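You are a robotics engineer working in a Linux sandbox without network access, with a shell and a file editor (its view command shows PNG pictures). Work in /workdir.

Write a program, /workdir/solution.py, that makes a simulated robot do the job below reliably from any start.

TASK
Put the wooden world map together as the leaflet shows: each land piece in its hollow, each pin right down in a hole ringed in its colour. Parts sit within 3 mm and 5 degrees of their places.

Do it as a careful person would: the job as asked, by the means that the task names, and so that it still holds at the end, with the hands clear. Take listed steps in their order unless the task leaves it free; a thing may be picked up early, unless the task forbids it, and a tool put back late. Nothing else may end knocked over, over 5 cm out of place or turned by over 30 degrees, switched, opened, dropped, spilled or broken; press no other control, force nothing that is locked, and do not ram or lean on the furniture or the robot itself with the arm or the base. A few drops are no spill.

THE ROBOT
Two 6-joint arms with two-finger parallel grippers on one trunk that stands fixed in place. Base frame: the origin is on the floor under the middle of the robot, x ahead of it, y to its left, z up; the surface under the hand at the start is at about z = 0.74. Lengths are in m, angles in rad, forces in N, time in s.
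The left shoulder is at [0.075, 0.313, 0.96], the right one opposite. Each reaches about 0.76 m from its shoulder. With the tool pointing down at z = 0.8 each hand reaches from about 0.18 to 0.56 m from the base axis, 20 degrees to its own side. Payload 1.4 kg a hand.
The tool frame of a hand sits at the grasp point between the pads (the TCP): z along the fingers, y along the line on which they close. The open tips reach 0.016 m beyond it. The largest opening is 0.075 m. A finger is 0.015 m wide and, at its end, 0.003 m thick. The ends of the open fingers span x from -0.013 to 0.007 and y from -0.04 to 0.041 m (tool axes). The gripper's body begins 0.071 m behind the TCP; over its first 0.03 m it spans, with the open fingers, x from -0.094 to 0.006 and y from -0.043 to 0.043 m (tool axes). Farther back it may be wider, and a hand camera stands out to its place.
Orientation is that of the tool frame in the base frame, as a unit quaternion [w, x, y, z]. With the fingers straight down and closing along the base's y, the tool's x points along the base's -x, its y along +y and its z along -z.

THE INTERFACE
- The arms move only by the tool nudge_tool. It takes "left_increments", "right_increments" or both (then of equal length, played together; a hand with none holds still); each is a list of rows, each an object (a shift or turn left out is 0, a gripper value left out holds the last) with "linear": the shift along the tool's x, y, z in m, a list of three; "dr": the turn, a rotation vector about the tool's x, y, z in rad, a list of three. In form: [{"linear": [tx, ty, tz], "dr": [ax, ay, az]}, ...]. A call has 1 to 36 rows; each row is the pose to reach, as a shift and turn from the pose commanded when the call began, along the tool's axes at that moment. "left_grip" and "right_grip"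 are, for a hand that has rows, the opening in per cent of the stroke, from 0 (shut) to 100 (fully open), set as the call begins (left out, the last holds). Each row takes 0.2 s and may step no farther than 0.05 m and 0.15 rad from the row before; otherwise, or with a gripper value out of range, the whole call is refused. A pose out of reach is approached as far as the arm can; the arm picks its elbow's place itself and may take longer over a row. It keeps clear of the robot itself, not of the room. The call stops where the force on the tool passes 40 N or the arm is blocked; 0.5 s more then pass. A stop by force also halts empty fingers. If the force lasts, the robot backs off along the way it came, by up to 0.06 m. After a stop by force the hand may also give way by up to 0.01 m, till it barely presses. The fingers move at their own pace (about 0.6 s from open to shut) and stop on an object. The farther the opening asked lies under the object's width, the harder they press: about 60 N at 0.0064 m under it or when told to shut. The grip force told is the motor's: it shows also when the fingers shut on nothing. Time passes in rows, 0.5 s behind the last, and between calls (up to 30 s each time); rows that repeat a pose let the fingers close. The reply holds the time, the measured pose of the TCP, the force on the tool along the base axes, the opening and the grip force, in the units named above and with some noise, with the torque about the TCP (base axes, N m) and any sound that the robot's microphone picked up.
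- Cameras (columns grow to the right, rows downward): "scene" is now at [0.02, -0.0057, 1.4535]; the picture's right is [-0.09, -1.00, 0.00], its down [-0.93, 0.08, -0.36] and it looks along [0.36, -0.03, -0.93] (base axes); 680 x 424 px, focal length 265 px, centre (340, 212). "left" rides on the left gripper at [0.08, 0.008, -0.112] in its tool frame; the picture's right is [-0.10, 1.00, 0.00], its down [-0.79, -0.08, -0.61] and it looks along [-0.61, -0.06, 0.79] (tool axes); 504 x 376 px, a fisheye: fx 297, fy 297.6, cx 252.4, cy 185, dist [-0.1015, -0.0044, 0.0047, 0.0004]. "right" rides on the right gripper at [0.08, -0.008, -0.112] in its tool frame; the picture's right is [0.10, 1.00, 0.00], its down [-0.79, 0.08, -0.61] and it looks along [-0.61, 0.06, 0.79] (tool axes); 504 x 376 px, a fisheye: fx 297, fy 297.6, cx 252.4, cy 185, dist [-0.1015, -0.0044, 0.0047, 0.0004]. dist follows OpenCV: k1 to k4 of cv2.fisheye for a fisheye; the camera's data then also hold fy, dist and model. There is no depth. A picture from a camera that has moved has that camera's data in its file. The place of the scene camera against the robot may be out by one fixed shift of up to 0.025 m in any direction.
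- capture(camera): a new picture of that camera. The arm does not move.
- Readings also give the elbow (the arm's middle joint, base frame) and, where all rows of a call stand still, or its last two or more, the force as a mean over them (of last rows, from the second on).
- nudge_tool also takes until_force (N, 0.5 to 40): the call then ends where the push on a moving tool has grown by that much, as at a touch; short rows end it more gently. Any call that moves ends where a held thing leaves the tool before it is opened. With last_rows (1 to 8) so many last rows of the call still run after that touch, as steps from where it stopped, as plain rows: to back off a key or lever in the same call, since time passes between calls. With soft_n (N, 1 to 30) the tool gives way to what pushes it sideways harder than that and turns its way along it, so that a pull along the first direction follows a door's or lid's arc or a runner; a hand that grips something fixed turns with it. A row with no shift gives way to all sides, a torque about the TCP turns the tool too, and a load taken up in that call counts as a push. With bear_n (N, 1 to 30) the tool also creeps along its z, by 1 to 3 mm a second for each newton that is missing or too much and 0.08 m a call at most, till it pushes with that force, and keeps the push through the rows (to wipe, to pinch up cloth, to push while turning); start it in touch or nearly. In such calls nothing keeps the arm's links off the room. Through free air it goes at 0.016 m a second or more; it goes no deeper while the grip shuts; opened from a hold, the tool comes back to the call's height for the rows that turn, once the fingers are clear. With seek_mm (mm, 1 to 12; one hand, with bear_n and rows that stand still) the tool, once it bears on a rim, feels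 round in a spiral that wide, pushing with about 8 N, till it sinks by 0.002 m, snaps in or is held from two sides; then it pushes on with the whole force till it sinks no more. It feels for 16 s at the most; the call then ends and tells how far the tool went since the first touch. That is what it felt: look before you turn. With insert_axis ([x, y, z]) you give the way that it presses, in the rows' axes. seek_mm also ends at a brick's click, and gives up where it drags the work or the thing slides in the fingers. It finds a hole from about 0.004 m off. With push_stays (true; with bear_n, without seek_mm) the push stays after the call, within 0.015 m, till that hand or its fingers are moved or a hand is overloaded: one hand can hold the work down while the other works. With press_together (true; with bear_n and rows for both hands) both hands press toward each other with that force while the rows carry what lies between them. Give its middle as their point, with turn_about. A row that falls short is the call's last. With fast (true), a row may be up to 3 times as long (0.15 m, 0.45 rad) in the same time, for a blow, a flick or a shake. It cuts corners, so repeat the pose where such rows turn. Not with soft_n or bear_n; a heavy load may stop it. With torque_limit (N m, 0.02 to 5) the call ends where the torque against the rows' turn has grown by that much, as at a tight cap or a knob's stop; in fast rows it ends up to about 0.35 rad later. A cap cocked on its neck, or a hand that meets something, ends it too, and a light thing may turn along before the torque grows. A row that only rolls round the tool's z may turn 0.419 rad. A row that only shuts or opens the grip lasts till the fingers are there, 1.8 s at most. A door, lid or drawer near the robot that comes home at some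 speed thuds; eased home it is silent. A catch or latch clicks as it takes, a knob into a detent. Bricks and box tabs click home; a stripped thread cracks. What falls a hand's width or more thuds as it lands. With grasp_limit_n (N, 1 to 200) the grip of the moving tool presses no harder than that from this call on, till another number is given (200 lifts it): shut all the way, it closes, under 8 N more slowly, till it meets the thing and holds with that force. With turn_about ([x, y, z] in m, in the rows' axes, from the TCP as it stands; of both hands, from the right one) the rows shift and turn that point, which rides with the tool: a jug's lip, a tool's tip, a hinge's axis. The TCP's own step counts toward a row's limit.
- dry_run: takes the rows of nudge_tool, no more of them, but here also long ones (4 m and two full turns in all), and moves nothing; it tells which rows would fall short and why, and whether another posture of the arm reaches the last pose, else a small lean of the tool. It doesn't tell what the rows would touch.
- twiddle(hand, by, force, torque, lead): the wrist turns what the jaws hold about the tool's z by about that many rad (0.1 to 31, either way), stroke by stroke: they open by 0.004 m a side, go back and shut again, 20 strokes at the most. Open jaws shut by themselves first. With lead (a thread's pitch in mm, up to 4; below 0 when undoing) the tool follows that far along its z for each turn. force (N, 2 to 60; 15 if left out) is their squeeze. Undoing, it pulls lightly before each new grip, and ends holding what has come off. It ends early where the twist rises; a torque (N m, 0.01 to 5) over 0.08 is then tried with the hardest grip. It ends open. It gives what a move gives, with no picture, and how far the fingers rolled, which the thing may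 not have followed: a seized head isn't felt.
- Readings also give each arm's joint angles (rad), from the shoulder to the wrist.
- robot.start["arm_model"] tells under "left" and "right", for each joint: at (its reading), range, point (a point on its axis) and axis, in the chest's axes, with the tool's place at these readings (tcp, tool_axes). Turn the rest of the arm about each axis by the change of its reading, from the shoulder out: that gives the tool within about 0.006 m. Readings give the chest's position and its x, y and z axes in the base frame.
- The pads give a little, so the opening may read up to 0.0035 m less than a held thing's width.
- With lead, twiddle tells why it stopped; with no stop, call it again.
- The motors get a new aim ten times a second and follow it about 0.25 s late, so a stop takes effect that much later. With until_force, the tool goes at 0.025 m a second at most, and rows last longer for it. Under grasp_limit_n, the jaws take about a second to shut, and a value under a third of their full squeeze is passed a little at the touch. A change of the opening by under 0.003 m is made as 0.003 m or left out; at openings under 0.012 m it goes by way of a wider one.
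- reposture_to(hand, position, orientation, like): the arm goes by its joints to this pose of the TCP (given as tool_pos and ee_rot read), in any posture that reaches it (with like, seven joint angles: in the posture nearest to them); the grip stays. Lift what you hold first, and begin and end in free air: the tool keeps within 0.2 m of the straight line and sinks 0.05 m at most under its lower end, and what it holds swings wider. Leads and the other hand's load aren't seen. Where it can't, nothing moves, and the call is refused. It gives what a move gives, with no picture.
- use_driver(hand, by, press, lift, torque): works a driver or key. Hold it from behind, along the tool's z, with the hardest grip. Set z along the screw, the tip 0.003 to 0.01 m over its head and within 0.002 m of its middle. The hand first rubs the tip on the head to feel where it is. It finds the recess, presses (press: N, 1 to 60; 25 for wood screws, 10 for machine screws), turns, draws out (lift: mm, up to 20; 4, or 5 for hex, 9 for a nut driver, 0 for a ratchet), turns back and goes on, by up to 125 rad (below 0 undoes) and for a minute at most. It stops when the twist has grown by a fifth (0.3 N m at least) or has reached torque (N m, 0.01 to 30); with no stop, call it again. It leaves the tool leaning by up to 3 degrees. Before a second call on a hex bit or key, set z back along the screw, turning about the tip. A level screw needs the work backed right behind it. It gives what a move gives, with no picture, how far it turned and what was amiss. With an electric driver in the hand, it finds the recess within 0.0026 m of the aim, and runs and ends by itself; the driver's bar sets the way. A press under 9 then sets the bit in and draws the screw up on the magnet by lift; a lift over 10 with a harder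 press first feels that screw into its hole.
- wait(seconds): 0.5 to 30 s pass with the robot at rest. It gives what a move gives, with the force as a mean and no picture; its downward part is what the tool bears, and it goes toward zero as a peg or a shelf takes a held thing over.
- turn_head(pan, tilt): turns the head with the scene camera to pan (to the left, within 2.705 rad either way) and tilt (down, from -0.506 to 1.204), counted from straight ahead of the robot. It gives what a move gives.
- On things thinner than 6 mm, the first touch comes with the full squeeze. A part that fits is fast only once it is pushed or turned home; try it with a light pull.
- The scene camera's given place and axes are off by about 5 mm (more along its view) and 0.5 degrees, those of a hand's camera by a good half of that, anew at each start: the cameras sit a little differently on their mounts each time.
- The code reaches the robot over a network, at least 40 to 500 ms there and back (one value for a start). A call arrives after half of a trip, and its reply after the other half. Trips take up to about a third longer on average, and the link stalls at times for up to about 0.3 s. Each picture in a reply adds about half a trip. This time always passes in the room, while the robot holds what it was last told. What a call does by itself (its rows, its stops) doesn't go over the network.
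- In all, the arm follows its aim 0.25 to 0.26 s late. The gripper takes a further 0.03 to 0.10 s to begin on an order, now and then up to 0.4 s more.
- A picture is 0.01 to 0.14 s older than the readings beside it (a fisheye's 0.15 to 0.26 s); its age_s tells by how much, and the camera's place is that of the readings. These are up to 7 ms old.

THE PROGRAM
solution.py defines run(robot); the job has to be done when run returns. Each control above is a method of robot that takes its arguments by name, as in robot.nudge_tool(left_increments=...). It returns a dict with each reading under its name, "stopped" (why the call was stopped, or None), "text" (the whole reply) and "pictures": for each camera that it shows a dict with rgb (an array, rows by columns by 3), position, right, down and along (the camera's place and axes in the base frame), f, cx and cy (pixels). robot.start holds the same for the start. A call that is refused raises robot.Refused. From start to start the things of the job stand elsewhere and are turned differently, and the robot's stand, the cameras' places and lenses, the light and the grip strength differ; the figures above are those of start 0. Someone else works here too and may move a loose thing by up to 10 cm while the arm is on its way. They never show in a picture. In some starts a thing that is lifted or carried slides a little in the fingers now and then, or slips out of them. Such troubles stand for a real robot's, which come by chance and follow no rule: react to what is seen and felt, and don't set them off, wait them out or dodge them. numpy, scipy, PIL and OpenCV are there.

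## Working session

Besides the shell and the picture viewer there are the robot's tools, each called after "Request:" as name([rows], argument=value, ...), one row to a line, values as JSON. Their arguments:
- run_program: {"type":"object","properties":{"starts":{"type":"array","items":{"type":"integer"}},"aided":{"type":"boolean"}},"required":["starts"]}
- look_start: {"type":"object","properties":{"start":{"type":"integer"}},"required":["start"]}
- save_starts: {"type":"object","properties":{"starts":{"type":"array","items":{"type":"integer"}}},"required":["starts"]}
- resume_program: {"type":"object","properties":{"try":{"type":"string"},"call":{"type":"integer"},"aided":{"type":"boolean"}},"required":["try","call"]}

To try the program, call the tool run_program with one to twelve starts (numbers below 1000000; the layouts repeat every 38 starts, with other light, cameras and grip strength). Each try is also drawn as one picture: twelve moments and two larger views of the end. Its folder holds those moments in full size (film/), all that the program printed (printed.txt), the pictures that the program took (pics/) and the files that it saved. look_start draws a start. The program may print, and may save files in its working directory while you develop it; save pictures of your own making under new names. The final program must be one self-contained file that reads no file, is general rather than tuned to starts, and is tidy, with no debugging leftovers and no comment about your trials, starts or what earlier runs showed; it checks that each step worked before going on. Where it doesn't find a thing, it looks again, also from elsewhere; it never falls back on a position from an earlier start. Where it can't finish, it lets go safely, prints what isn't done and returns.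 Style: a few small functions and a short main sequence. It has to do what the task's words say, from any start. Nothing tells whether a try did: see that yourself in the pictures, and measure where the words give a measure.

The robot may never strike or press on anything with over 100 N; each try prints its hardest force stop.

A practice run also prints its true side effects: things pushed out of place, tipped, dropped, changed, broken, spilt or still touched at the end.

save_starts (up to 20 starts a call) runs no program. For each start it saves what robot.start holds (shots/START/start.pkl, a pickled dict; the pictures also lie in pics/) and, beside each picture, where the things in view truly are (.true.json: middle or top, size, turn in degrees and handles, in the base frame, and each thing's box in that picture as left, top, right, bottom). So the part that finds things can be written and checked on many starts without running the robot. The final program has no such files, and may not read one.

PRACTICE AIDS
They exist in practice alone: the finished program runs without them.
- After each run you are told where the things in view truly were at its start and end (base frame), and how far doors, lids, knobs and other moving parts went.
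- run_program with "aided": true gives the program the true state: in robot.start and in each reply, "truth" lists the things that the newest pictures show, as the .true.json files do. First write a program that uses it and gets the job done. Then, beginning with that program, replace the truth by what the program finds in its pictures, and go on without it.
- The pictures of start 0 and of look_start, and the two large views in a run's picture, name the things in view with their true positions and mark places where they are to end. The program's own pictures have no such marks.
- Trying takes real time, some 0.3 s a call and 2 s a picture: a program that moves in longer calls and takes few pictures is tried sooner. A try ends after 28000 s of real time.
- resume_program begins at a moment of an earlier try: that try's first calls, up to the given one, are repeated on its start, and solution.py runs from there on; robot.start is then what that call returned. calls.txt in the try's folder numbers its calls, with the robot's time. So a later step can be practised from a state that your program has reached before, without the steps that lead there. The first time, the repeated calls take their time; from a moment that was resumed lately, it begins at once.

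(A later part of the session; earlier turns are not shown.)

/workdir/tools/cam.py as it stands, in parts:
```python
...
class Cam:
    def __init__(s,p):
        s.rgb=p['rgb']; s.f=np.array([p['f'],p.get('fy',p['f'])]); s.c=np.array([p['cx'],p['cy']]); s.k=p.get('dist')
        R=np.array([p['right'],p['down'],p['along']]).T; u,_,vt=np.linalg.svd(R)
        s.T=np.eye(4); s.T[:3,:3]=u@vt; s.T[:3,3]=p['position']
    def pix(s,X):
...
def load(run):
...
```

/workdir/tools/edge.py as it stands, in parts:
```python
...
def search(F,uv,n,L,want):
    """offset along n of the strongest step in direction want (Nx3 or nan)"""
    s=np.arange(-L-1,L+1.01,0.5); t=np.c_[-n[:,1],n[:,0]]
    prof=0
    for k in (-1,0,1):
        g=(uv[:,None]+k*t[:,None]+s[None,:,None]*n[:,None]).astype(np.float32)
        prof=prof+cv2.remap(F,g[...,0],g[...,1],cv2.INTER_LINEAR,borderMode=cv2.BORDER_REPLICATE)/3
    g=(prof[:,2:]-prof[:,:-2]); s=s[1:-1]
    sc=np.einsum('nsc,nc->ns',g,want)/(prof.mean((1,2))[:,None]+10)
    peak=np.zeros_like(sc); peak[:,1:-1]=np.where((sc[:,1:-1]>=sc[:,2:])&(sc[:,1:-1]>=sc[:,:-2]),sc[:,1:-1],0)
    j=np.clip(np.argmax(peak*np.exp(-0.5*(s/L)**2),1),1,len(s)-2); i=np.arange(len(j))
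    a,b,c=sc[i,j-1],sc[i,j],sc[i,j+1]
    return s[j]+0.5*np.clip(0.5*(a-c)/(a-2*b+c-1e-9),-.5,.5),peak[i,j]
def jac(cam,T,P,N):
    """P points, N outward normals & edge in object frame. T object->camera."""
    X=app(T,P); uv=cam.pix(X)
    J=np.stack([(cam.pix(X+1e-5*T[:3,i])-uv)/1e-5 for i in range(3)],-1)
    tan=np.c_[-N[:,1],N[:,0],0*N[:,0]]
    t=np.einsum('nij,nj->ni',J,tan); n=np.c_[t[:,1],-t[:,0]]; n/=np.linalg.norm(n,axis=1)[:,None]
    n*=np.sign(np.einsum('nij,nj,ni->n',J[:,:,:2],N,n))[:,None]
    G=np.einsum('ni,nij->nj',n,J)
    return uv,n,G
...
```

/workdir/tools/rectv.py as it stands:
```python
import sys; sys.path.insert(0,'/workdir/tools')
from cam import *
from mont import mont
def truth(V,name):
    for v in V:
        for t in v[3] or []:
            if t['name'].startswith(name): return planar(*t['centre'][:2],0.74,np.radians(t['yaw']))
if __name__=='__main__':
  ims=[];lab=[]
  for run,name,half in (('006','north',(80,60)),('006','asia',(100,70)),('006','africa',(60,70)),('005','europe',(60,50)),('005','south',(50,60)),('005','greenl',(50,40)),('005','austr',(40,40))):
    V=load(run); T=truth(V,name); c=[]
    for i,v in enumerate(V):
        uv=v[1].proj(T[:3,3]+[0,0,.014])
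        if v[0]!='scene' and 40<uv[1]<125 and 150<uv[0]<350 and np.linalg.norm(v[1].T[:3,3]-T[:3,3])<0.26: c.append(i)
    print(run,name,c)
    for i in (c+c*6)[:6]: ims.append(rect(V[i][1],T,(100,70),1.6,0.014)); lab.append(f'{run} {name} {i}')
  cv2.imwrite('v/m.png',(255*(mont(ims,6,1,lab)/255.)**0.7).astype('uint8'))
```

View /workdir/v/m.png

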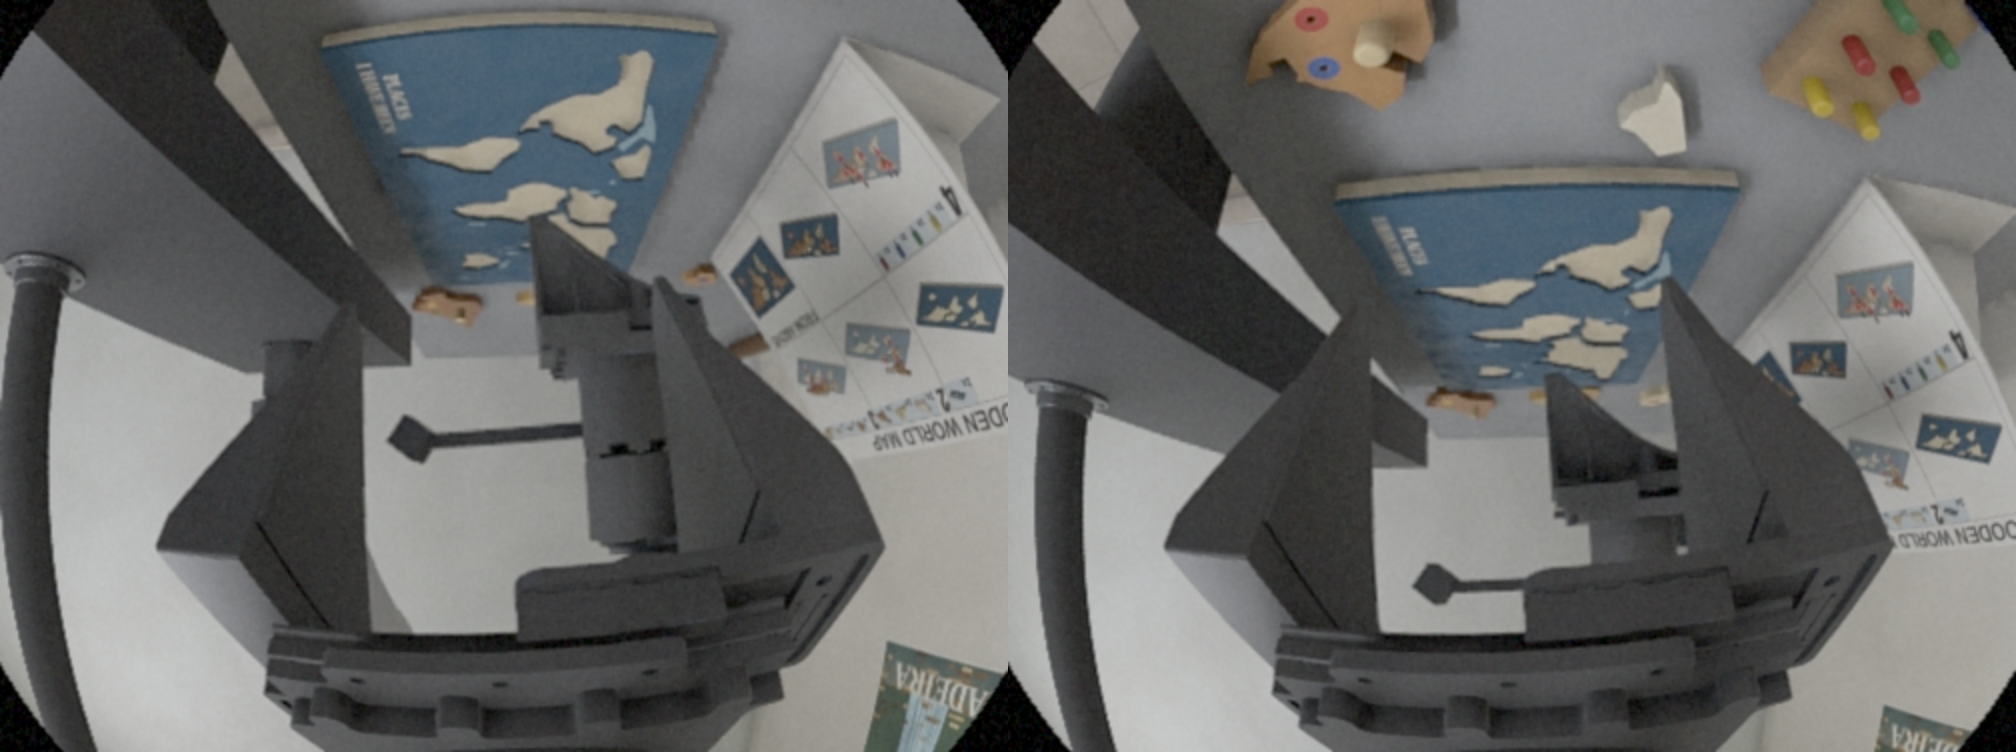

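```bash
mkdir -p /workdir/src && cd /workdir && cat > src/a_models.py <<'E'
"""Puts the wooden world map together: each land piece into its hollow, then each pin into a ring of its colour.

Poses are 4 x 4 matrices in the base frame. Lengths are in metres, except in the drawings, which are in millimetres.
"""
import itertools

import cv2
import numpy as np
from scipy.optimize import least_squares
from scipy.spatial.transform import Rotation

TABLE = 0.74
BOARD_TOP, HOLLOW_DEPTH, HOLLOW_PLAY = 0.019, 0.004, 0.00075
RING_RADIUS, KNOB_RADIUS, KNOB_HEIGHT = 0.0075, 0.007, 0.018
HEAD_RADIUS, HEAD_LENGTH, SHAFT_LENGTH = 0.006, 0.018, 0.012

# The pieces in the leaflet's order, drawn on the board (x east, y north). A tint is log(red/green), log(blue/green).
PIECES = {
    'Greenland': dict(tint=(0.06, -0.13), outline=[
        -75.4, 87.5, -70.0, 74.8, -59.5, 66.6, -53.1, 73.2, -29.9, 83.1, -31.8, 96.5, -34.0, 99.5, -75.8, 99.5,
        -90.3, 94.6, -90.3, 92.6]),
    'South America': dict(tint=(0.14, -0.33), holes=[('green', -75.35, -37.66)], outline=[
        -99.9, -8.6, -103.1, -28.3, -91.9, -48.3, -96.3, -92.3, -86.9, -99.2, -82.7, -81.9, -73.7, -75.9, -63.0, -60.1,
        -53.5, -51.1, -47.7, -29.2, -65.6, -19.3, -77.5, -7.9, -91.7, -2.2]),
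    'North America': dict(tint=(0.35, -0.48), knob=(-127.59, 61.88),
                          holes=[('red', -140.37, 36.22), ('blue', -108.47, 34.79)], outline=[
        -198.7, 67.5, -199.0, 60.1, -185.5, 64.3, -167.5, 63.9, -154.6, 50.6, -154.0, 35.7, -139.6, 15.5, -129.3, 5.5,
        -107.8, -5.4, -105.7, -2.8, -109.4, 2.1, -109.5, 10.4, -119.0, 9.9, -119.9, 18.8, -108.1, 21.8, -103.1, 20.4,
        -87.7, 43.7, -72.9, 55.0, -82.8, 67.6, -97.9, 70.1, -105.1, 58.8, -115.9, 65.3, -104.1, 78.4, -119.1, 84.9,
        -158.0, 82.1, -191.4, 83.4, -205.7, 75.7]),
    'Australia': dict(tint=(0.32, -0.43), holes=[('blue', 151.09, -54.98)], outline=[
        127.9, -71.0, 146.5, -68.9, 157.9, -77.0, 170.6, -75.8, 175.4, -57.5, 161.7, -35.2, 156.9, -36.4, 145.3, -36.1,
        125.5, -52.5]),
    'Europe': dict(tint=(0.14, -0.30), holes=[('red', 36.7, 59.53)], outline=[
        -16.2, 38.3, -2.2, 39.5, 2.9, 41.7, 19.1, 33.1, 27.0, 38.5, 50.1, 42.8, 62.3, 54.9, 63.3, 79.4, 42.3, 78.0,
        25.9, 83.5, 9.1, 79.1, -1.6, 65.8, 2.9, 61.7, 2.7, 59.4, -11.4, 50.4, -11.7, 44.8, -18.8, 42.1]),
    'Africa': dict(tint=(0.28, -0.52), knob=(9.3, 4.19), holes=[('yellow', 23.68, -43.65)], outline=[
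        -26.8, 14.9, -27.6, 0.5, -16.9, -14.9, 2.1, -16.6, 7.2, -29.2, 6.3, -47.0, 16.2, -72.0, 32.2, -60.5,
        40.9, -42.7, 40.2, -27.7, 53.7, -4.4, 43.9, -1.0, 31.4, 24.9, 15.8, 25.8, 4.7, 34.1, -14.3, 32.6]),
    'Asia': dict(tint=(0.39, -0.47), knob=(103.92, 59.52),
                 holes=[('yellow', 83.78, 20.13), ('green', 122.89, 25.86)], outline=[
        49.7, 1.5, 66.5, 13.7, 76.9, 9.2, 82.2, -5.5, 100.1, 9.5, 110.6, -12.9, 122.1, -3.4, 120.6, 6.4, 124.5, 8.9,
        137.4, 22.4, 137.9, 32.2, 144.2, 32.1, 146.1, 36.5, 158.9, 48.8, 161.0, 62.3, 173.7, 63.7, 178.6, 54.4,
        186.8, 65.7, 203.8, 70.7, 205.9, 80.9, 127.3, 86.9, 115.6, 93.6, 81.0, 86.3, 69.1, 78.9, 66.5, 51.2,
        53.2, 38.1, 32.5, 33.4]),
}
HOLDER = dict(tint=(0.26, -0.42), thick=0.018, outline=[-72, -34, 72, -34, 72, 34, -72, 34],
              holes=[(None, x, y) for x in (-54, -18, 18, 54) for y in (-18, 18)])
BOARD_RIM = [-225, -120, 225, -120, 225, 120, -225, 120]
PIN_TINTS = {'red': (1.2, 0.0), 'yellow': (0.15, -1.4), 'green': (-0.8, -0.5), 'blue': (-0.5, 0.8)}

# The change of red, green and blue that is expected when going outward across an edge.
OFF_WOOD, ONTO_WOOD, LIGHTER, DARKER = (-1, 0, 0.85), (1, 0, -0.75), (0.3, 0.5, 0.7), (-0.3, -0.3, -0.3)
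OFF_RING = {'red': (-0.3, 1, 0.6), 'blue': (1, 0.3, -1), 'green': (1, -0.5, 0.3), 'yellow': (-0.2, -0.8, 1)}
OFF_PIN = {'red': (-0.7, 1, 0.3), 'blue': (0.7, 0.4, -1), 'green': (0.7, -1, 0.5), 'yellow': (-0.4, -0.6, 1)}

# A finger's outline as its camera sees it, in the tool frame; y counts outward from the pad.
FINGER = np.array([[7.4, 17.4, -35.1], [7.3, 7.5, -11.0], [7.2, 2.2, 19.1], [4.9, 0.1, 16.7], [-6.6, -0.3, 13.6],
                   [-42.9, 1.8, -27.1]]) / 1000
TIP, PAD_HALF, STROKE = 0.016, 0.0065, 0.075
FLIP = np.diag([-1.0, 1.0, -1.0, 1.0])


# ---------------------------------------------------------------- geometry

def shift(x=0.0, y=0.0, z=0.0):
    x, y, z = np.broadcast_arrays(x, y, z)
    pose = np.tile(np.eye(4), x.shape + (1, 1))
    pose[..., :3, 3] = np.stack([x, y, z], -1)
    return pose


def turn(axis, angle):
    pose = np.tile(np.eye(4), np.shape(angle) + (1, 1))
    i, j = ('xyz'.index(axis) + 1) % 3, ('xyz'.index(axis) + 2) % 3
    pose[..., i, i] = pose[..., j, j] = np.cos(angle)
    pose[..., j, i], pose[..., i, j] = np.sin(angle), -np.sin(angle)
    return pose


def from_twist(twist):
    pose = shift(*twist[:3])
    pose[:3, :3] = Rotation.from_rotvec(twist[3:]).as_matrix()
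    return pose


def to_twist(pose):
    return np.concatenate([pose[..., :3, 3], Rotation.from_matrix(pose[..., :3, :3]).as_rotvec()], -1)


def apply(pose, points):
    return points @ np.swapaxes(pose[..., :3, :3], -1, -2) + pose[..., None, :3, 3]


def heading(pose):
    return np.arctan2(pose[1, 0], pose[0, 0])


def at_height(points, z):
    return np.column_stack([points, np.broadcast_to(z, len(points))])


def norm(vectors):
    return np.linalg.norm(vectors, axis=-1)


inv = np.linalg.inv


def inside(polygon, points):
    a, b = polygon, np.roll(polygon, -1, 0)
    x, y = points[:, :1], points[:, 1:2]
    crossing = a[:, 0] + (y - a[:, 1]) * (b[:, 0] - a[:, 0]) / (b[:, 1] - a[:, 1] + 1e-12)
    return (((a[:, 1] > y) != (b[:, 1] > y)) & (crossing > x)).sum(1) % 2 == 1


def along(corners, step, margin, closed=True):
    """Points along a polygon's sides, kept off its corners, with the sides' directions."""
    points, directions = [], []
    for a, b in zip(corners, np.roll(corners, -1, 0) if closed else corners[1:]):
        length = norm(b - a)
        count = max(1, int((length - 2 * margin) / step) + 1)
        points.append((a + b) / 2 + np.outer(np.arange(count) - (count - 1) / 2, b - a) * step / length)
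        directions.append(np.tile((b - a) / length, (count, 1)))
    return np.vstack(points), np.vstack(directions)


def outward(directions):
    return np.column_stack([directions[:, 1], -directions[:, 0]])


def widened(polygon, by):
    sides = np.roll(polygon, -1, 0) - polygon
    after = outward(sides / norm(sides)[:, None])
    before = np.roll(after, 1, 0)
    return polygon + by * (after + before) / np.maximum(1 + (after * before).sum(1), 0.5)[:, None]


def filled(polygon, step=0.002):
    grid = np.mgrid[tuple(slice(a, b, step) for a, b in zip(polygon.min(0), polygon.max(0)))].reshape(2, -1).T
    return np.vstack([grid[inside(polygon, grid)], along(polygon, step, 0)[0]])


def circle(count=32):
    """Points of the unit circle and the directions in which it runs there."""
    angles = np.arange(count) * 2 * np.pi / count
    return np.column_stack([np.cos(angles), np.sin(angles)]), np.column_stack([-np.sin(angles), np.cos(angles)])


def cylinder(radius, bottom, top):
    return np.vstack([at_height(filled(radius * circle(12)[0]), z) for z in np.linspace(bottom, top, 6)])


def edge(points, directions, change, keep=slice(None)):
    """Rows of an edge model: a point, the edge's direction (anticlockwise as seen) and the change of colour."""
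    directions = directions if directions.shape[1] == 3 else at_height(directions, 0)
    return np.column_stack([points, directions, np.tile(change, (len(points), 1))])[keep]


def carried(edges, pose):
    return np.column_stack([apply(pose, edges[:, :3]), edges[:, 3:6] @ pose[:3, :3].T, edges[:, 6:]])


def pointing_down(direction, lean):
    """The tool's attitude with its fingers down, leaning toward the given compass direction."""
    return turn('z', direction) @ turn('y', -np.asarray(lean)) @ FLIP


# ---------------------------------------------------------------- the things on the table

class Slab:
    """A flat wooden part: a land piece or the pin holder. Its frame is in the middle of its underside."""

    def __init__(self, name, outline, tint, holes=(), knob=None, thick=0.014):
        outline = np.reshape(outline, (-1, 2)) / 1000
        middle = (outline.min(0) + outline.max(0)) / 2
        self.name, self.tint, self.thick, self.outline = name, tint, thick, outline - middle
        self.holes = [Hole(self, colour, np.array([x, y]) / 1000 - middle) for colour, x, y in holes]
        self.knob = None if knob is None else np.array(knob) / 1000 - middle
        self.hollow = shift(*middle, BOARD_TOP - HOLLOW_DEPTH)
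        self.cloud = np.vstack([at_height(filled(self.outline), z) for z in (0, thick / 2, thick)])
        if knob is not None:
            self.cloud = np.vstack([self.cloud, cylinder(KNOB_RADIUS, thick, thick + KNOB_HEIGHT) + [*self.knob, 0]])
        self.border = along(self.outline, 0.0015, 0.001)
        self.pose = None
        self.seat = None

    def edges(self, eye, foot=True):
        points, directions = self.border
        out = outward(directions)
        facing = ((eye[:2] - points) * out).sum(1)
        side = facing * self.thick / norm(eye - at_height(points, 0)) ** 2 > 0.01
        beside = points + (eye[:2] - points) * (np.sign(facing) * self.thick / eye[2])[:, None]
        clear = ~inside(self.outline, beside + 0.002 * out) & ~inside(self.outline, (points + beside) / 2 + 0.001 * out)
        rows = [edge(at_height(points, self.thick), directions, OFF_WOOD, (facing < 0) & clear),
                edge(at_height(points, 0), directions, OFF_WOOD, side & clear & foot),
                edge(at_height(points, self.thick), directions, DARKER, side)]
        ring, around = circle(24)
        rows += [edge(at_height(hole.spot + RING_RADIUS * ring, self.thick), around, OFF_RING[hole.colour])
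                 for hole in self.holes if hole.colour]
        rows = np.vstack(rows)
        for z in np.linspace(0, KNOB_HEIGHT, 3) + self.thick if self.knob is not None else ():
            sight = rows[:, :2] + (eye[:2] - rows[:, :2]) * ((z - rows[:, 2]) / (eye[2] - rows[:, 2]))[:, None]
            rows = rows[norm(sight - self.knob) > KNOB_RADIUS + 0.0025]
        return rows


class Hole:
    def __init__(self, slab, colour, spot):
        self.slab, self.colour, self.spot = slab, colour, spot

    @property
    def pose(self):
        return self.slab.pose @ shift(*self.spot, self.slab.thick)


class Pin:
    """A map pin. Its frame is under its head, with z toward the head's top."""

    def __init__(self, colour, pose, hole=None):
        self.name, self.colour, self.pose, self.hole = colour + ' pin', colour, pose, hole
        self.cloud = np.vstack([cylinder(HEAD_RADIUS, 0, HEAD_LENGTH), cylinder(0.002, -SHAFT_LENGTH, 0)])

    def edges(self, eye, foot=True):
        ring, around = circle(28)
        near = ring @ eye[:2] - HEAD_RADIUS
        rows = []
        for z, way in ((HEAD_LENGTH, 1), (0, -1))[:1 + foot]:
            end_seen = way * (eye[2] - z) > 0
            shown = (near if not end_seen else -near) > 0.2 * norm(eye[:2])
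            rows.append(edge(at_height(HEAD_RADIUS * ring, z), around * (way if end_seen else -way),
                             OFF_PIN[self.colour], shown))
        across = np.array([-eye[1], eye[0]]) / norm(eye[:2])
        heights = np.linspace(0.002 if foot else 0.008, HEAD_LENGTH - 0.002, 10)
        for way in (1, -1):
            rows.append(edge(at_height(np.tile(way * HEAD_RADIUS * across, (10, 1)), heights),
                             np.tile([0, 0, way], (10, 1)), OFF_PIN[self.colour]))
        return np.vstack(rows)


class Board:
    """The board with its hollows. Its frame is in the middle of its underside."""

    def __init__(self, pieces):
        self.name, self.pieces, self.pose, self.thick = 'board', pieces, None, BOARD_TOP
        self.outline = np.reshape(BOARD_RIM, (-1, 2)) / 1000
        self.hollows = {piece: widened(piece.outline, HOLLOW_PLAY) + piece.hollow[:2, 3] for piece in pieces}
        self.cloud = at_height(filled(self.outline), BOARD_TOP)

    def edges(self, eye, foot=True):
        points, directions = along(self.outline, 0.004, 0.003)
        facing = ((eye[:2] - points) * outward(directions)).sum(1)
        rows = [edge(at_height(points, BOARD_TOP), directions, ONTO_WOOD, (facing < -0.01) | (facing > 0.04))]
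        for piece, hollow in self.hollows.items():
            if piece.seat is not None:
                rows.append(carried(piece.edges(apply(inv(piece.seat), eye[None])[0], foot=False), piece.seat))
                continue
            points, directions = along(hollow, 0.002, 0.0012)
            out = outward(directions)
            far = ((eye[:2] - points) * out).sum(1) < 0
            beside = points + (eye[:2] - points) * (np.where(far, 1, -1) * HOLLOW_DEPTH / (eye[2] - BOARD_TOP))[:, None]
            clear = inside(hollow, beside - 0.001 * out) & inside(hollow, beside - 0.003 * out)
            rows.append(edge(at_height(points, BOARD_TOP - HOLLOW_DEPTH * far), directions, OFF_WOOD, clear))
        return np.vstack(rows)


def finger_edges(opening):
    rows = []
    for side in (1, -1):
        points, directions = along(FINGER * [1, side, 1] + [0, side * opening / 2, 0], 0.003, 0.0015, closed=False)
        rows.append(edge(points, side * directions, (0.4, 0.4, 0.4)))
    return np.vstack(rows)

E
cat > src/b_vision.py <<'E'

# ---------------------------------------------------------------- seeing

class View:
    """A picture, the pose of its camera, and the pixels that are hidden by the hand or lie outside the lens."""

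    def __init__(self, picture, pose=None):
        self.rgb = cv2.GaussianBlur(np.asarray(picture['rgb'], np.float32), (0, 0), 0.7)
        self.focal = np.array([picture['f'], picture.get('fy', picture['f'])])
        self.centre = np.array([picture['cx'], picture['cy']])
        self.fisheye = picture.get('dist')
        if pose is None:
            pose = shift(*picture['position'])
            axes = np.transpose([picture[axis] for axis in ('right', 'down', 'along')])
            pose[:3, :3] = Rotation.from_matrix(axes).as_matrix()
        self.pose = pose
        self.blind = np.pad(np.zeros(np.array(self.rgb.shape[:2]) - 8, np.uint8), 4, constant_values=1)

    def project(self, points):
        local = (points - self.pose[:3, 3]) @ self.pose[:3, :3]
        radius = norm(local[..., :2]) + 1e-9
        if self.fisheye is None:
            reach = radius / np.maximum(local[..., 2], 1e-3)
        else:
            angle = np.arctan2(radius, local[..., 2])
            reach = angle * np.polyval([*self.fisheye[::-1], 1], angle ** 2)
        return local[..., :2] * (reach / radius)[..., None] * self.focal + self.centre

    def sample(self, image, pixels):
        pixels = np.clip(pixels, -5, 2000).astype(np.float32)
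        return cv2.remap(image, pixels[..., 0], pixels[..., 1], cv2.INTER_LINEAR, borderMode=cv2.BORDER_REPLICATE)

    def cover_hand(self, tool, opening):
        rows, columns = np.indices(self.blind.shape)
        self.blind[(rows > self.centre[1] + 75) | (np.hypot(columns - self.centre[0], rows - self.centre[1]) > 262)] = 1
        outline = np.vstack([[0.0074, 0.028, -0.06], FINGER, [-0.07, 0.003, -0.055]])
        for side in (1, -1):
            points = along(outline * [1, side, 1] + [0, side * opening / 2, 0], 0.002, 0, closed=False)[0]
            corners = [np.int32(self.project(apply(tool, points)).round())]
            cv2.fillPoly(self.blind, corners, 1)
            cv2.polylines(self.blind, corners, True, 1, 7)

    def hidden_by(self, things):
        """The blind pixels together with those that the given things cover."""
        cover = np.zeros_like(self.blind)
        for thing in things:
            pixels = np.clip(self.project(apply(thing.pose, thing.cloud)), 0, np.array(cover.shape[::-1]) - 1)
            cover[tuple(np.int32(pixels.round()).T[::-1])] = 1
        return self.blind | cv2.dilate(cover, cv2.getStructuringElement(cv2.MORPH_ELLIPSE, (9, 9)))

    def find_edges(self, pixels, normals, changes, span):
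        """How far along each normal the expected change of colour lies, and how strong it is."""
        steps = np.arange(-span - 1, span + 1.1, 0.5)
        lines = pixels[:, None] + steps[:, None] * normals[:, None]
        profile = sum(self.sample(self.rgb, lines + k * outward(normals)[:, None]) for k in (-1, 0, 1)) / 3
        score = np.einsum('nsc,nc->ns', profile[:, 2:] - profile[:, :-2], changes) / (profile.mean((1, 2))[:, None] + 10)
        before, here, after = score[:, :-2], score[:, 1:-1], score[:, 2:]
        peaks = np.where((here >= before) & (here >= after), here, 0)
        best = np.arange(len(pixels)), np.argmax(peaks * np.exp(-0.5 * (steps[2:-2] / span) ** 2), 1)
        between = (before - after)[best] / ((before - 2 * here + after)[best] - 1e-9)
        return steps[2:-2][best[1]] + np.clip(between / 4, -0.25, 0.25), peaks[best]

    def fit(self, edges, pose, spread, spans=(6, 4, 3, 2, 2), hide=(), **options):
        """Moves a pose until a model's edges lie on the picture's; gives it and the share of the edges found.

        The spread tells how far the pose may be off, along and about its own axes.
        """
        blind, start, share = self.hidden_by(hide), pose, 0.0
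        firmness = np.diag((2.0 / np.asarray(spread)) ** 2)
        for span in spans:
            rows = edges(apply(inv(pose), self.pose[None, :3, 3])[0], **options)
            rows = rows[self.sample(blind, self.project(apply(pose, rows[:, :3]))[None])[0] == 0] if len(rows) else rows
            if len(rows) < 10:
                return start, 0.0
            points = rows[:, :3]
            pixels = self.project(apply(pose, points))
            slopes = np.stack([self.project(apply(pose, points + 1e-5 * axis)) - pixels for axis in np.eye(3)], -1) / 1e-5
            normals = -outward(np.einsum('nij,nj->ni', slopes, rows[:, 3:6]))
            normals /= norm(normals)[:, None] + 1e-9
            pull = np.einsum('ni,nij->nj', normals, slopes)
            pull = np.column_stack([pull, np.cross(points, pull)])
            offsets, strength = self.find_edges(pixels, normals, rows[:, 6:], span)
            miss, moved = offsets / 2, to_twist(inv(start) @ pose)
            for _ in range(5):
                weights = np.clip(strength / 0.03 - 0.7, 0, 1) / (1 + (miss / (span / 6 + 0.2)) ** 2) * 16
                step = np.linalg.solve(pull.T @ (pull * weights[:, None]) + firmness,
                                       pull.T @ (weights * offsets) - firmness @ moved)
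                miss = offsets - pull @ step
            pose = pose @ from_twist(step)
            share = np.mean((strength > 0.025) & (abs(miss) < 1))
        return pose, share

    def flatten(self, middle, reach, z, cell):
        """The picture redrawn on the level plane at height z: the cells' places, colours and whether they are seen."""
        xs, ys = (np.arange(c - r, c + r, cell) for c, r in zip(middle, np.broadcast_to(reach, 2)))
        places = np.stack([*np.meshgrid(xs, ys), np.full((len(ys), len(xs)), z)], -1)
        pixels = self.project(places)
        return places, self.sample(self.rgb, pixels), self.sample(self.blind, pixels) == 0


def tints(colours):
    logs = np.log(colours + 1.0)
    return logs[..., ::2] - logs[..., 1:2]


def best_matches(places, likeness, layers, directions, count):
    """The level poses at which a drawing, given as polygons with their values, best matches a map of likeness."""
    cell = places[0, 1, 0] - places[0, 0, 0]
    half = int(norm(layers[0][0]).max() / cell) + 2
    padded = np.pad(np.float32(likeness), half)
    scores = []
    for direction in directions:
        drawing = np.zeros((2 * half + 1,) * 2, np.float32)
        for polygon, value in layers:
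            corners = polygon @ turn('z', direction)[:2, :2].T / cell + half
            cv2.fillPoly(drawing, [np.int32(corners * 16)], value, shift=4)
        scores.append(cv2.matchTemplate(padded, drawing, cv2.TM_CCORR) / abs(drawing).sum())
    scores, found = np.array(scores), []
    for _ in range(count):
        k, i, j = np.unravel_index(scores.argmax(), scores.shape)
        found.append((scores[k, i, j], shift(*places[i, j]) @ turn('z', directions[k])))
        alike = np.cos(np.asarray(directions) - directions[k]) > 0.8
        scores[np.ix_(alike, *(abs(np.arange(n) - c) * cell < 0.02 for n, c in zip(scores.shape[1:], (i, j))))] = -1
    return found

E
cat > src/c_arm.py <<'E'

# ---------------------------------------------------------------- the arms

JOINT_LOW = np.array([-2.4, -1.2, 0.36, -1.5, -1.5, -2.03])
JOINT_HIGH = np.array([2.4, 2.0, 3.0, 1.51, 1.5, 2.03])
UPPER_ARM, FOREARM, ELBOW_SET = 0.264, np.hypot(0.245, 0.06), np.arctan2(0.06, 0.245)
HAND = FLIP @ shift(0.044, 0, 0.1663)


def forward(base, joints):
    """The tool's pose for the joints: waist, shoulder, elbow, wrist pitch, wrist side and roll."""
    waist, shoulder, elbow, pitch, side, roll = np.moveaxis(joints, -1, 0)
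    return (base @ turn('z', waist) @ shift(0.02) @ turn('y', shoulder) @ shift(z=UPPER_ARM)
            @ turn('y', elbow - np.pi / 2) @ shift(0.245, 0, 0.06) @ turn('y', pitch - np.pi / 2) @ shift(z=-0.074)
            @ turn('x', side) @ turn('z', roll) @ HAND)


def backward(base, tool):
    """The joints for a pose of the tool; beyond its reach the arm is given as stretched."""
    wrist = inv(base) @ tool @ inv(HAND)
    waist = np.arctan2(wrist[..., 1, 3], wrist[..., 0, 3])
    wrist = turn('z', -waist) @ wrist
    tilt = np.arctan2(wrist[..., 0, 2], wrist[..., 2, 2])
    out, up = wrist[..., 0, 3] - 0.02 + 0.074 * np.sin(tilt), wrist[..., 2, 3] + 0.074 * np.cos(tilt)
    bend = np.arccos(np.clip((out ** 2 + up ** 2 - UPPER_ARM ** 2 - FOREARM ** 2) / (2 * UPPER_ARM * FOREARM), -1, 1))
    shoulder = np.arctan2(out, up) - np.arctan2(FOREARM * np.sin(bend), UPPER_ARM + FOREARM * np.cos(bend))
    return np.stack([waist, shoulder, bend + ELBOW_SET, tilt + np.pi - shoulder - bend - ELBOW_SET,
                     -np.arcsin(np.clip(wrist[..., 1, 2], -1, 1)), np.arctan2(wrist[..., 1, 0], wrist[..., 1, 1])], -1)


def joint_error(joints, slack):
    """How far the true joints lie from their readings: six offsets, and four that grow with the arm's weight."""
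    _, shoulder, elbow, pitch, side, _ = np.moveaxis(joints, -1, 0)
    hand = np.sin(shoulder + elbow + pitch)
    forearm = np.sin(shoulder + elbow - ELBOW_SET) + 0.4 * hand
    weight = [0 * hand, 0.8 * np.sin(shoulder) + 0.5 * forearm, forearm, hand * np.cos(side), -np.sin(side), 0 * hand]
    return slack[:6] + np.stack(weight, -1) * [0, *slack[6:10], 0]


class Arm:
    """One arm with its gripper and camera. Joints are as the motors read them; tool poses are the true ones."""

    def __init__(self, robot, name, side):
        self.robot, self.name, self.side, self.base = robot, name, side, shift(0.06, 0.3 * side, 0.96)
        self.slack = np.zeros(10)
        self.take(robot.start)
        self.aim = self.joints
        self.mount = inv(forward(self.base, self.joints)) @ View(robot.start['pictures'][name]).pose
        self.grey = None

    def take(self, reply):
        pose = shift(*reply[self.name + '_tool_pos'])
        pose[:3, :3] = Rotation.from_quat(np.roll(reply[self.name + '_ee_rot'], -1)).as_matrix()
        self.joints, self.opening = backward(self.base, pose), reply[self.name + '_width']

    def tool_at(self, joints):
        return forward(self.base, joints + joint_error(joints, self.slack))

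    def joints_for(self, tool):
        true = backward(self.base, tool)
        return true - joint_error(true - joint_error(true, self.slack), self.slack)

    @property
    def tool(self):
        return self.tool_at(self.joints)

    def play(self, path, opening=None, **options):
        """Runs through a list of joint aims, one to a row; gives the reason if the robot stopped short."""
        if opening is not None:
            options[self.name + '_grip'] = float(np.clip(100 * opening / STROKE, 0, 100))
        path = np.clip(path, JOINT_LOW - 0.02, JOINT_HIGH + 0.02)
        while len(path):
            rows = to_twist(inv(forward(self.base, self.aim)) @ forward(self.base, path[:36]))
            count = np.argmax(np.append(norm(rows[:, 3:]) > 2.5, True))
            options[self.name + '_increments'] = [dict(linear=row[:3].tolist(), dr=row[3:].tolist()) for row in rows[:count]]
            reply = self.robot.nudge_tool(**options)
            self.take(reply)
            self.aim, path = path[count - 1], path[count:]
            if reply['stopped']:
                self.aim = self.joints
                return reply['stopped']
        return None

    def between(self, start, goal, step):
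        """Joint aims from start to goal that move the tool by no more than a step each."""
        poses = forward(self.base, np.linspace(start, goal, 21))
        twists = to_twist(inv(poses[:-1]) @ poses[1:])
        count = int(20 * max(norm(twists[:, :3]).max() / step, norm(twists[:, 3:]).max() / 0.13)) + 1
        return np.linspace(start, goal, count + 1)[1:]

    def go(self, *goals, step=0.035, opening=None):
        path = [self.aim]
        for goal in goals:
            path += [*self.between(path[-1], goal, step), goal]
        return self.play(path[1:], opening)

    def grip(self, opening):
        return self.play([self.aim] * 4, opening)

    def look(self):
        view = View(self.robot.capture(camera=self.name)['pictures'][self.name], self.tool @ self.mount)
        view.cover_hand(self.tool, self.opening)
        return view

E
cat > tools/shim.py <<'E'


# ================================================================ development shim
import pickle as _pickle, traceback as _traceback
np.set_printoptions(precision=2, suppress=True, linewidth=220)
_run = run
class _Recorder:
    def __init__(s, robot):
        s.r = robot; s.start = robot.start; s.Refused = robot.Refused; s.log = []; s.truth = {}; s.last = robot.start; s.npic = 3
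    def __getattr__(s, name):
        def call(**k):
            try: out = getattr(s.r, name)(**k)
            except s.Refused as e:
                s.log.append((name, dict(k), str(e))); print('REFUSED', name, e); raise
            rec = dict(out); rec['pictures'] = {c: {a: b for a, b in p.items() if a != 'rgb'} for c, p in out.get('pictures', {}).items()}
            s.log.append((name, _pickle.loads(_pickle.dumps(k)), rec)); s.npic += len(rec['pictures'])
            if 'left_tool_pos' in out: s.last = out
            if out.get('truth'): s.truth = out['truth']
            if out.get('stopped'): print('   [%d] STOPPED' % len(s.log), out['stopped'])
            return out
        return call
REC = None
def note(*a):
    print('   [%d p%d t%.0f]' % (len(REC.log), REC.npic - 1, REC.last['time_s']), *a)
def run(robot):
    global REC
    REC = _Recorder(robot)
    try: _run(REC)
    except Exception: print(_traceback.format_exc())
    if not getattr(robot, 'replay', False): _pickle.dump((robot.start, REC.log), open('log.pkl', 'wb'))
E
cat > tools/build.py <<'E'
import sys,glob,re
# build.py [exp file] [--final]
parts=[open(f).read() for f in sorted(glob.glob('/workdir/src/[a-z]_*.py'))]
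s=''.join(parts)
if '--final' in sys.argv:
    s=''.join(l for l in s.splitlines(True) if not l.strip().startswith('note('))
else:
    for a in sys.argv[1:]: s+='\n'+open(a).read()
    s+=open('/workdir/tools/shim.py').read()
open('/workdir/solution.py','w').write(s.rstrip('\n')+'\n'); print(len(s.splitlines()),'lines')
E
cat > tools/lib.py <<'E'
import glob,pickle,sys,json
for _f in sorted(glob.glob('/workdir/src/[a-z]_*.py')): exec(compile(open(_f).read(),_f,'exec'))
np.set_printoptions(precision=2, suppress=True, linewidth=220)
def note(*a): print('   ',*a)
E
cat > /tmp/a.py <<'E'
exec(open('/workdir/tools/lib.py').read())
import time
st,log=pickle.load(open('runs/008_start37/log.pkl','rb'))
class R: start=st
a=Arm(R,'left',1); print(a.joints,st['left_joint angles'],to_twist(inv(forward(a.base,a.joints)))); 
q=np.array([.3,.5,1.9,.4,.2,-1]); print(backward(a.base,forward(a.base,q))-q)
v=View(st['pictures']['left'],a.mount); t=time.time()
print(v.fit(lambda eye:finger_edges(a.opening),np.eye(4),[.004]*3+[.01]*3,(10,8,5,3,2)),time.time()-t)
pieces=[Slab(n,**d) for n,d in PIECES.items()]; board=Board(pieces)
M,Vb,AV=pickle.load(open('tools/joint.pkl','rb'))
def mk(cam): return View(dict(rgb=cam.rgb,f=cam.f[0],fy=cam.f[1],cx=cam.c[0],cy=cam.c[1],dist=cam.k),np.eye(4))
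for v in Vb[::8]:
    w=mk(v['cam']); w.cover_hand(inv(a.mount),.075); t=time.time()
    p,s=w.fit(board.edges,v['T']@from_twist(np.r_[.002,.002,.002,0,0,.01]),[.01]*3+[.05]*3); print(s,to_twist(inv(v['T'])@p)*1000,time.time()-t)
for pc,n in zip(pieces,['greenl','south','north','austr','europe','africa','asia']):
  for v in AV[n][::4]:
    w=mk(v['cam']); w.cover_hand(inv(a.mount),.075); t=time.time()
    p,s=w.fit(pc.edges,v['T']@from_twist(np.r_[.002,.002,.002,0,0,.01]),[.01]*3+[.05]*3); print(n,round(s,2),to_twist(inv(v['T'])@p)*1000,round(time.time()-t,2))
E
cd /workdir && PYTHONPATH=tools python /tmp/a.py
```

```text
Traceback (most recent call last):
  File "/tmp/a.py", line 1, in <module>
    exec(open('/workdir/tools/lib.py').read())
    ~~~~^^^^^^^^^^^^^^^^^^^^^^^^^^^^^^^^^^^^^^
  File "<string>", line 2, in <module>
  File "/workdir/src/a_models.py", line 7, in <module>
    import cv2
ModuleNotFoundError: No module named 'cv2'
```

```bash
cd /workdir && echo $PYTHONPATH; sed -i '1i import sys; sys.path.insert(0,"/workdir/tools")' /tmp/a.py; python /tmp/a.py
```

```text
[ 0.45  0.09  1.69  1.36  0.01 -0.46] [-0.456, 0.089, 0.0, 1.688, 1.36, 1.581, -0.456] [ 0.28 -0.44  0.99  0.    3.14  0.02]
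[-0. -0.  0. -0.  0.  0.]
(array([[ 1., -0., -0.,  0.],
       [ 0.,  1., -0., -0.],
       [ 0.,  0.,  1., -0.],
       [ 0.,  0.,  0.,  1.]]), np.float64(0.9625)) 0.013954877853393555
1.0 [-0.03 -0.02  0.37 -0.46 -0.42  0.05] 0.05290341377258301
0.986737400530504 [ 0.02 -0.04  0.18 -0.28 -0.16  0.2 ] 0.04904890060424805
0.9951807228915662 [-0.06 -0.03  0.22  0.16 -0.04  0.21] 0.041829586029052734
0.9943693693693694 [-0.   -0.03  0.24  0.87  0.04 -0.37] 0.05030512809753418
0.9883966244725738 [ 0.   -0.    0.19  0.49 -0.68 -0.12] 0.05187392234802246
0.9937791601866252 [-0.04 -0.    0.31  0.09  0.38 -0.14] 0.045723676681518555
0.9928774928774928 [-0.05  0.05  0.26  1.04  1.24  0.5 ] 0.047895193099975586
0.9397905759162304 [-0.   -0.02  0.27  0.59 -0.38 -0.05] 0.04855608940124512
greenl 0.14 [-2.08  1.68 -4.35 -0.08 -2.1  28.94] 0.01
greenl 0.0 [ 2.  2.  2.  0.  0. 10.] 0.0
greenl 0.0 [ 2.  2.  2. -0.  0. 10.] 0.0
south 0.0 [ 2.  2.  2.  0.  0. 10.] 0.0
south 0.0 [ 2.  2.  2. -0.  0. 10.] 0.01
south 0.0 [ 2.  2.  2. -0. -0. 10.] 0.01
north 0.17 [ 13.73  -2.73 -17.9   -3.83 -62.15 -84.13] 0.01
north 0.0 [ 2.  2.  2. -0.  0. 10.] 0.01
north 0.05 [ 4.72  3.58  2.74 -0.05  1.58  7.63] 0.01
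austr 0.0 [ 2.  2.  2.  0.  0. 10.] 0.01
austr 0.0 [ 2.  2.  2.  0. -0. 10.] 0.0
austr 0.0 [ 2.  2.  2. -0. -0. 10.] 0.0
europe 0.1 [  7.75  -2.18   0.87   4.65 -10.52  69.72] 0.01
europe 0.0 [ 2.  2.  2. -0. -0. 10.] 0.01
europe 0.0 [ 2.  2.  2. -0. -0. 10.] 0.01
africa 0.1 [  6.46  -0.63  -9.95  23.63   5.63 -13.5 ] 0.01
africa 0.08 [ 4.59  0.18 -2.97 27.58  9.57 13.81] 0.01
africa 0.17 [  -2.03    2.29   -7.11   96.05 -111.75   -3.18] 0.01
asia 0.02 [ 9.24  5.21 -2.56  4.84  1.37 30.53] 0.01
asia 0.03 [ -3.47   0.35  -5.18 -30.49 -10.94  34.41] 0.02
asia 0.1 [-0.58 -1.28  7.34 15.87 12.96 43.05] 0.01
```

```bash
cd /workdir && cat tools/ba_joint.py | head -70; python - <<'E'
import sys; sys.path.insert(0,"/workdir/tools")
import pickle,numpy as np
M,Vb,AV=pickle.load(open('tools/joint.pkl','rb'))
print({k:(v if k!='poly' else v[:2]) for k,v in M['south'].items()})
E
```

```text
import sys; sys.path.insert(0,'/workdir/tools')
from rectv import *
from edge import *
import pickle, scipy.sparse as sp
import ba_board as bb, ba_piece as bp
H,depth,Vb=pickle.load(open('/workdir/tools/board.pkl','rb'))
M,AV=pickle.load(open('/workdir/tools/pieces.pkl','rb'))
for v in Vb+sum(AV.values(),[]): v['F']=feat(v['cam'].rgb); v['mask']=open_mask(v['h'])
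for n,m in M.items():
    x=m['place']; P=planar(x[0],x[1],0,x[2]); f=lambda p:(np.array(p)*(1+x[4]))@P[:2,:2].T+x[:2]
    m['poly']=f(m['poly']); m['holes']=[f(h) for h in m['holes']]; m['knob']=None if m['knob'] is None else f(m['knob']); m['ring']=0.0075; m['kr']=0.0068
    for v in AV[n]: v['T'][:3,3]*=1+x[4]; v['T']=v['T']@inv(P)
    if n=='north':
        p=m['poly']; i=p[:,1].argmin(); a=p[i]+(p[i-1]-p[i])*0.0045/np.linalg.norm(p[i-1]-p[i]); b=p[i]+(p[i+1]-p[i])*0.0045/np.linalg.norm(p[i+1]-p[i])
        m['poly']=np.vstack([p[:i],a,b,p[i+1:]])
    bp.M[n]=m
rim=H['rim']; clear=0.0008; depth=0.004
names=list(M); Vp=[(n,v) for n in names for v in AV[n]]
for it in range(10):
    pts={n:np.array(list(m['poly'])+m['holes']+([m['knob']] if m['knob'] is not None else [])) for n,m in M.items()}
    base=dict(zip(names,np.cumsum([0]+[len(pts[n]) for n in names]))); nv=sum(map(len,pts.values()))
    H={n:offset(M[n]['poly'],clear) for n in names}; H['rim']=rim
    idx=np.concatenate([base[n]+np.arange(len(M[n]['poly'])) for n in names]+[np.full(4,nv)])
    o=6*(len(Vb)+len(Vp)); N=o+2*nv+2+4; HH=np.zeros((N,N)); g=np.zeros(N); R=[]
    for j,(n,v) in enumerate([(None,v) for v in Vb]+Vp):
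        L=3 if it<4 else 2
        if n is None: m=bb.measure(v,v['T'],H,depth,L); w=bb.weights(m,L); I0,I1=idx[m['I0']],idx[m['I1']]
        else: m=bp.measure(v,v['T'],n,L); w=bp.weights(m,L)*0.5; I0,I1=base[n]+m['I0'],base[n]+m['I1']
        A=np.zeros((len(w),N)); r=np.arange(len(w)); A[:,6*j:6*j+6]=m['A']
        for c in (0,1):
            A[r,o+2*I0+c]+=m['G'][:,c]*(1-m['S']); A[r,o+2*I1+c]+=m['G'][:,c]*m['S']
        A[:,o+2*nv:o+2*nv+2]=0
        gn=(m['G'][:,:2]*m['N']).sum(1)
        if n is None: A[:,-1]=gn*(m['kind']!=2); A[:,-2]=-m['G'][:,2]*(m['kind']==1); A[:,-3]=m['kind']==2; A[:,-4]=m['kind']==1
        A=sp.csr_matrix(A); HH+=(A.T@A.multiply(w[:,None])).toarray(); g+=A.T@(w*m['d']); R.append(m['d'])
    x=np.linalg.solve(HH+np.diag(np.r_[np.ones(o),np.full(2*nv+2,3e6),1,1,1,1]),g)
    for j,v in enumerate(Vb+[v for n,v in Vp]): v['T']=v['T']@exp6(x[6*j:6*j+6])
    for n,m in M.items():
        p=pts[n]+x[o:o+2*nv].reshape(-1,2)[base[n]:base[n]+len(pts[n])]; k=len(m['poly']); m['poly']=p[:k]; m['holes']=list(p[k:k+len(m['holes'])])
        if m['knob'] is not None: m['knob']=p[-1]
    clear+=x[-1]; depth+=x[-2]; print(it,clear,depth,x[-4:-2],np.median(abs(np.concatenate(R))))
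for n,m in M.items():
    print(n,np.ptp(m['poly'],axis=0)*1000,m['size']*1000,(m['poly'].max(0)+m['poly'].min(0))*500); print('  ',np.round(m['poly']*1000,1).tolist(),np.round(np.array(m['holes'])*1000,2).tolist(),m['knob'] is not None and np.round(m['knob']*1000,2))
for v in Vb+sum(AV.values(),[]): del v['F'],v['mask']
pickle.dump((M,Vb,AV),open('/workdir/tools/joint.pkl','wb'))
{'poly': array([[-0.09993611, -0.00863679],
       [-0.10312985, -0.02833462]]), 'holes': [array([-0.07535042, -0.03765968])], 'knob': None, 'size': array([0.055, 0.096]), 'ring': 0.0075, 'kr': 0.0068, 'place': array([-0.07371386, -0.04841343,  0.07644502,  0.00086888,  0.00265625])}
```

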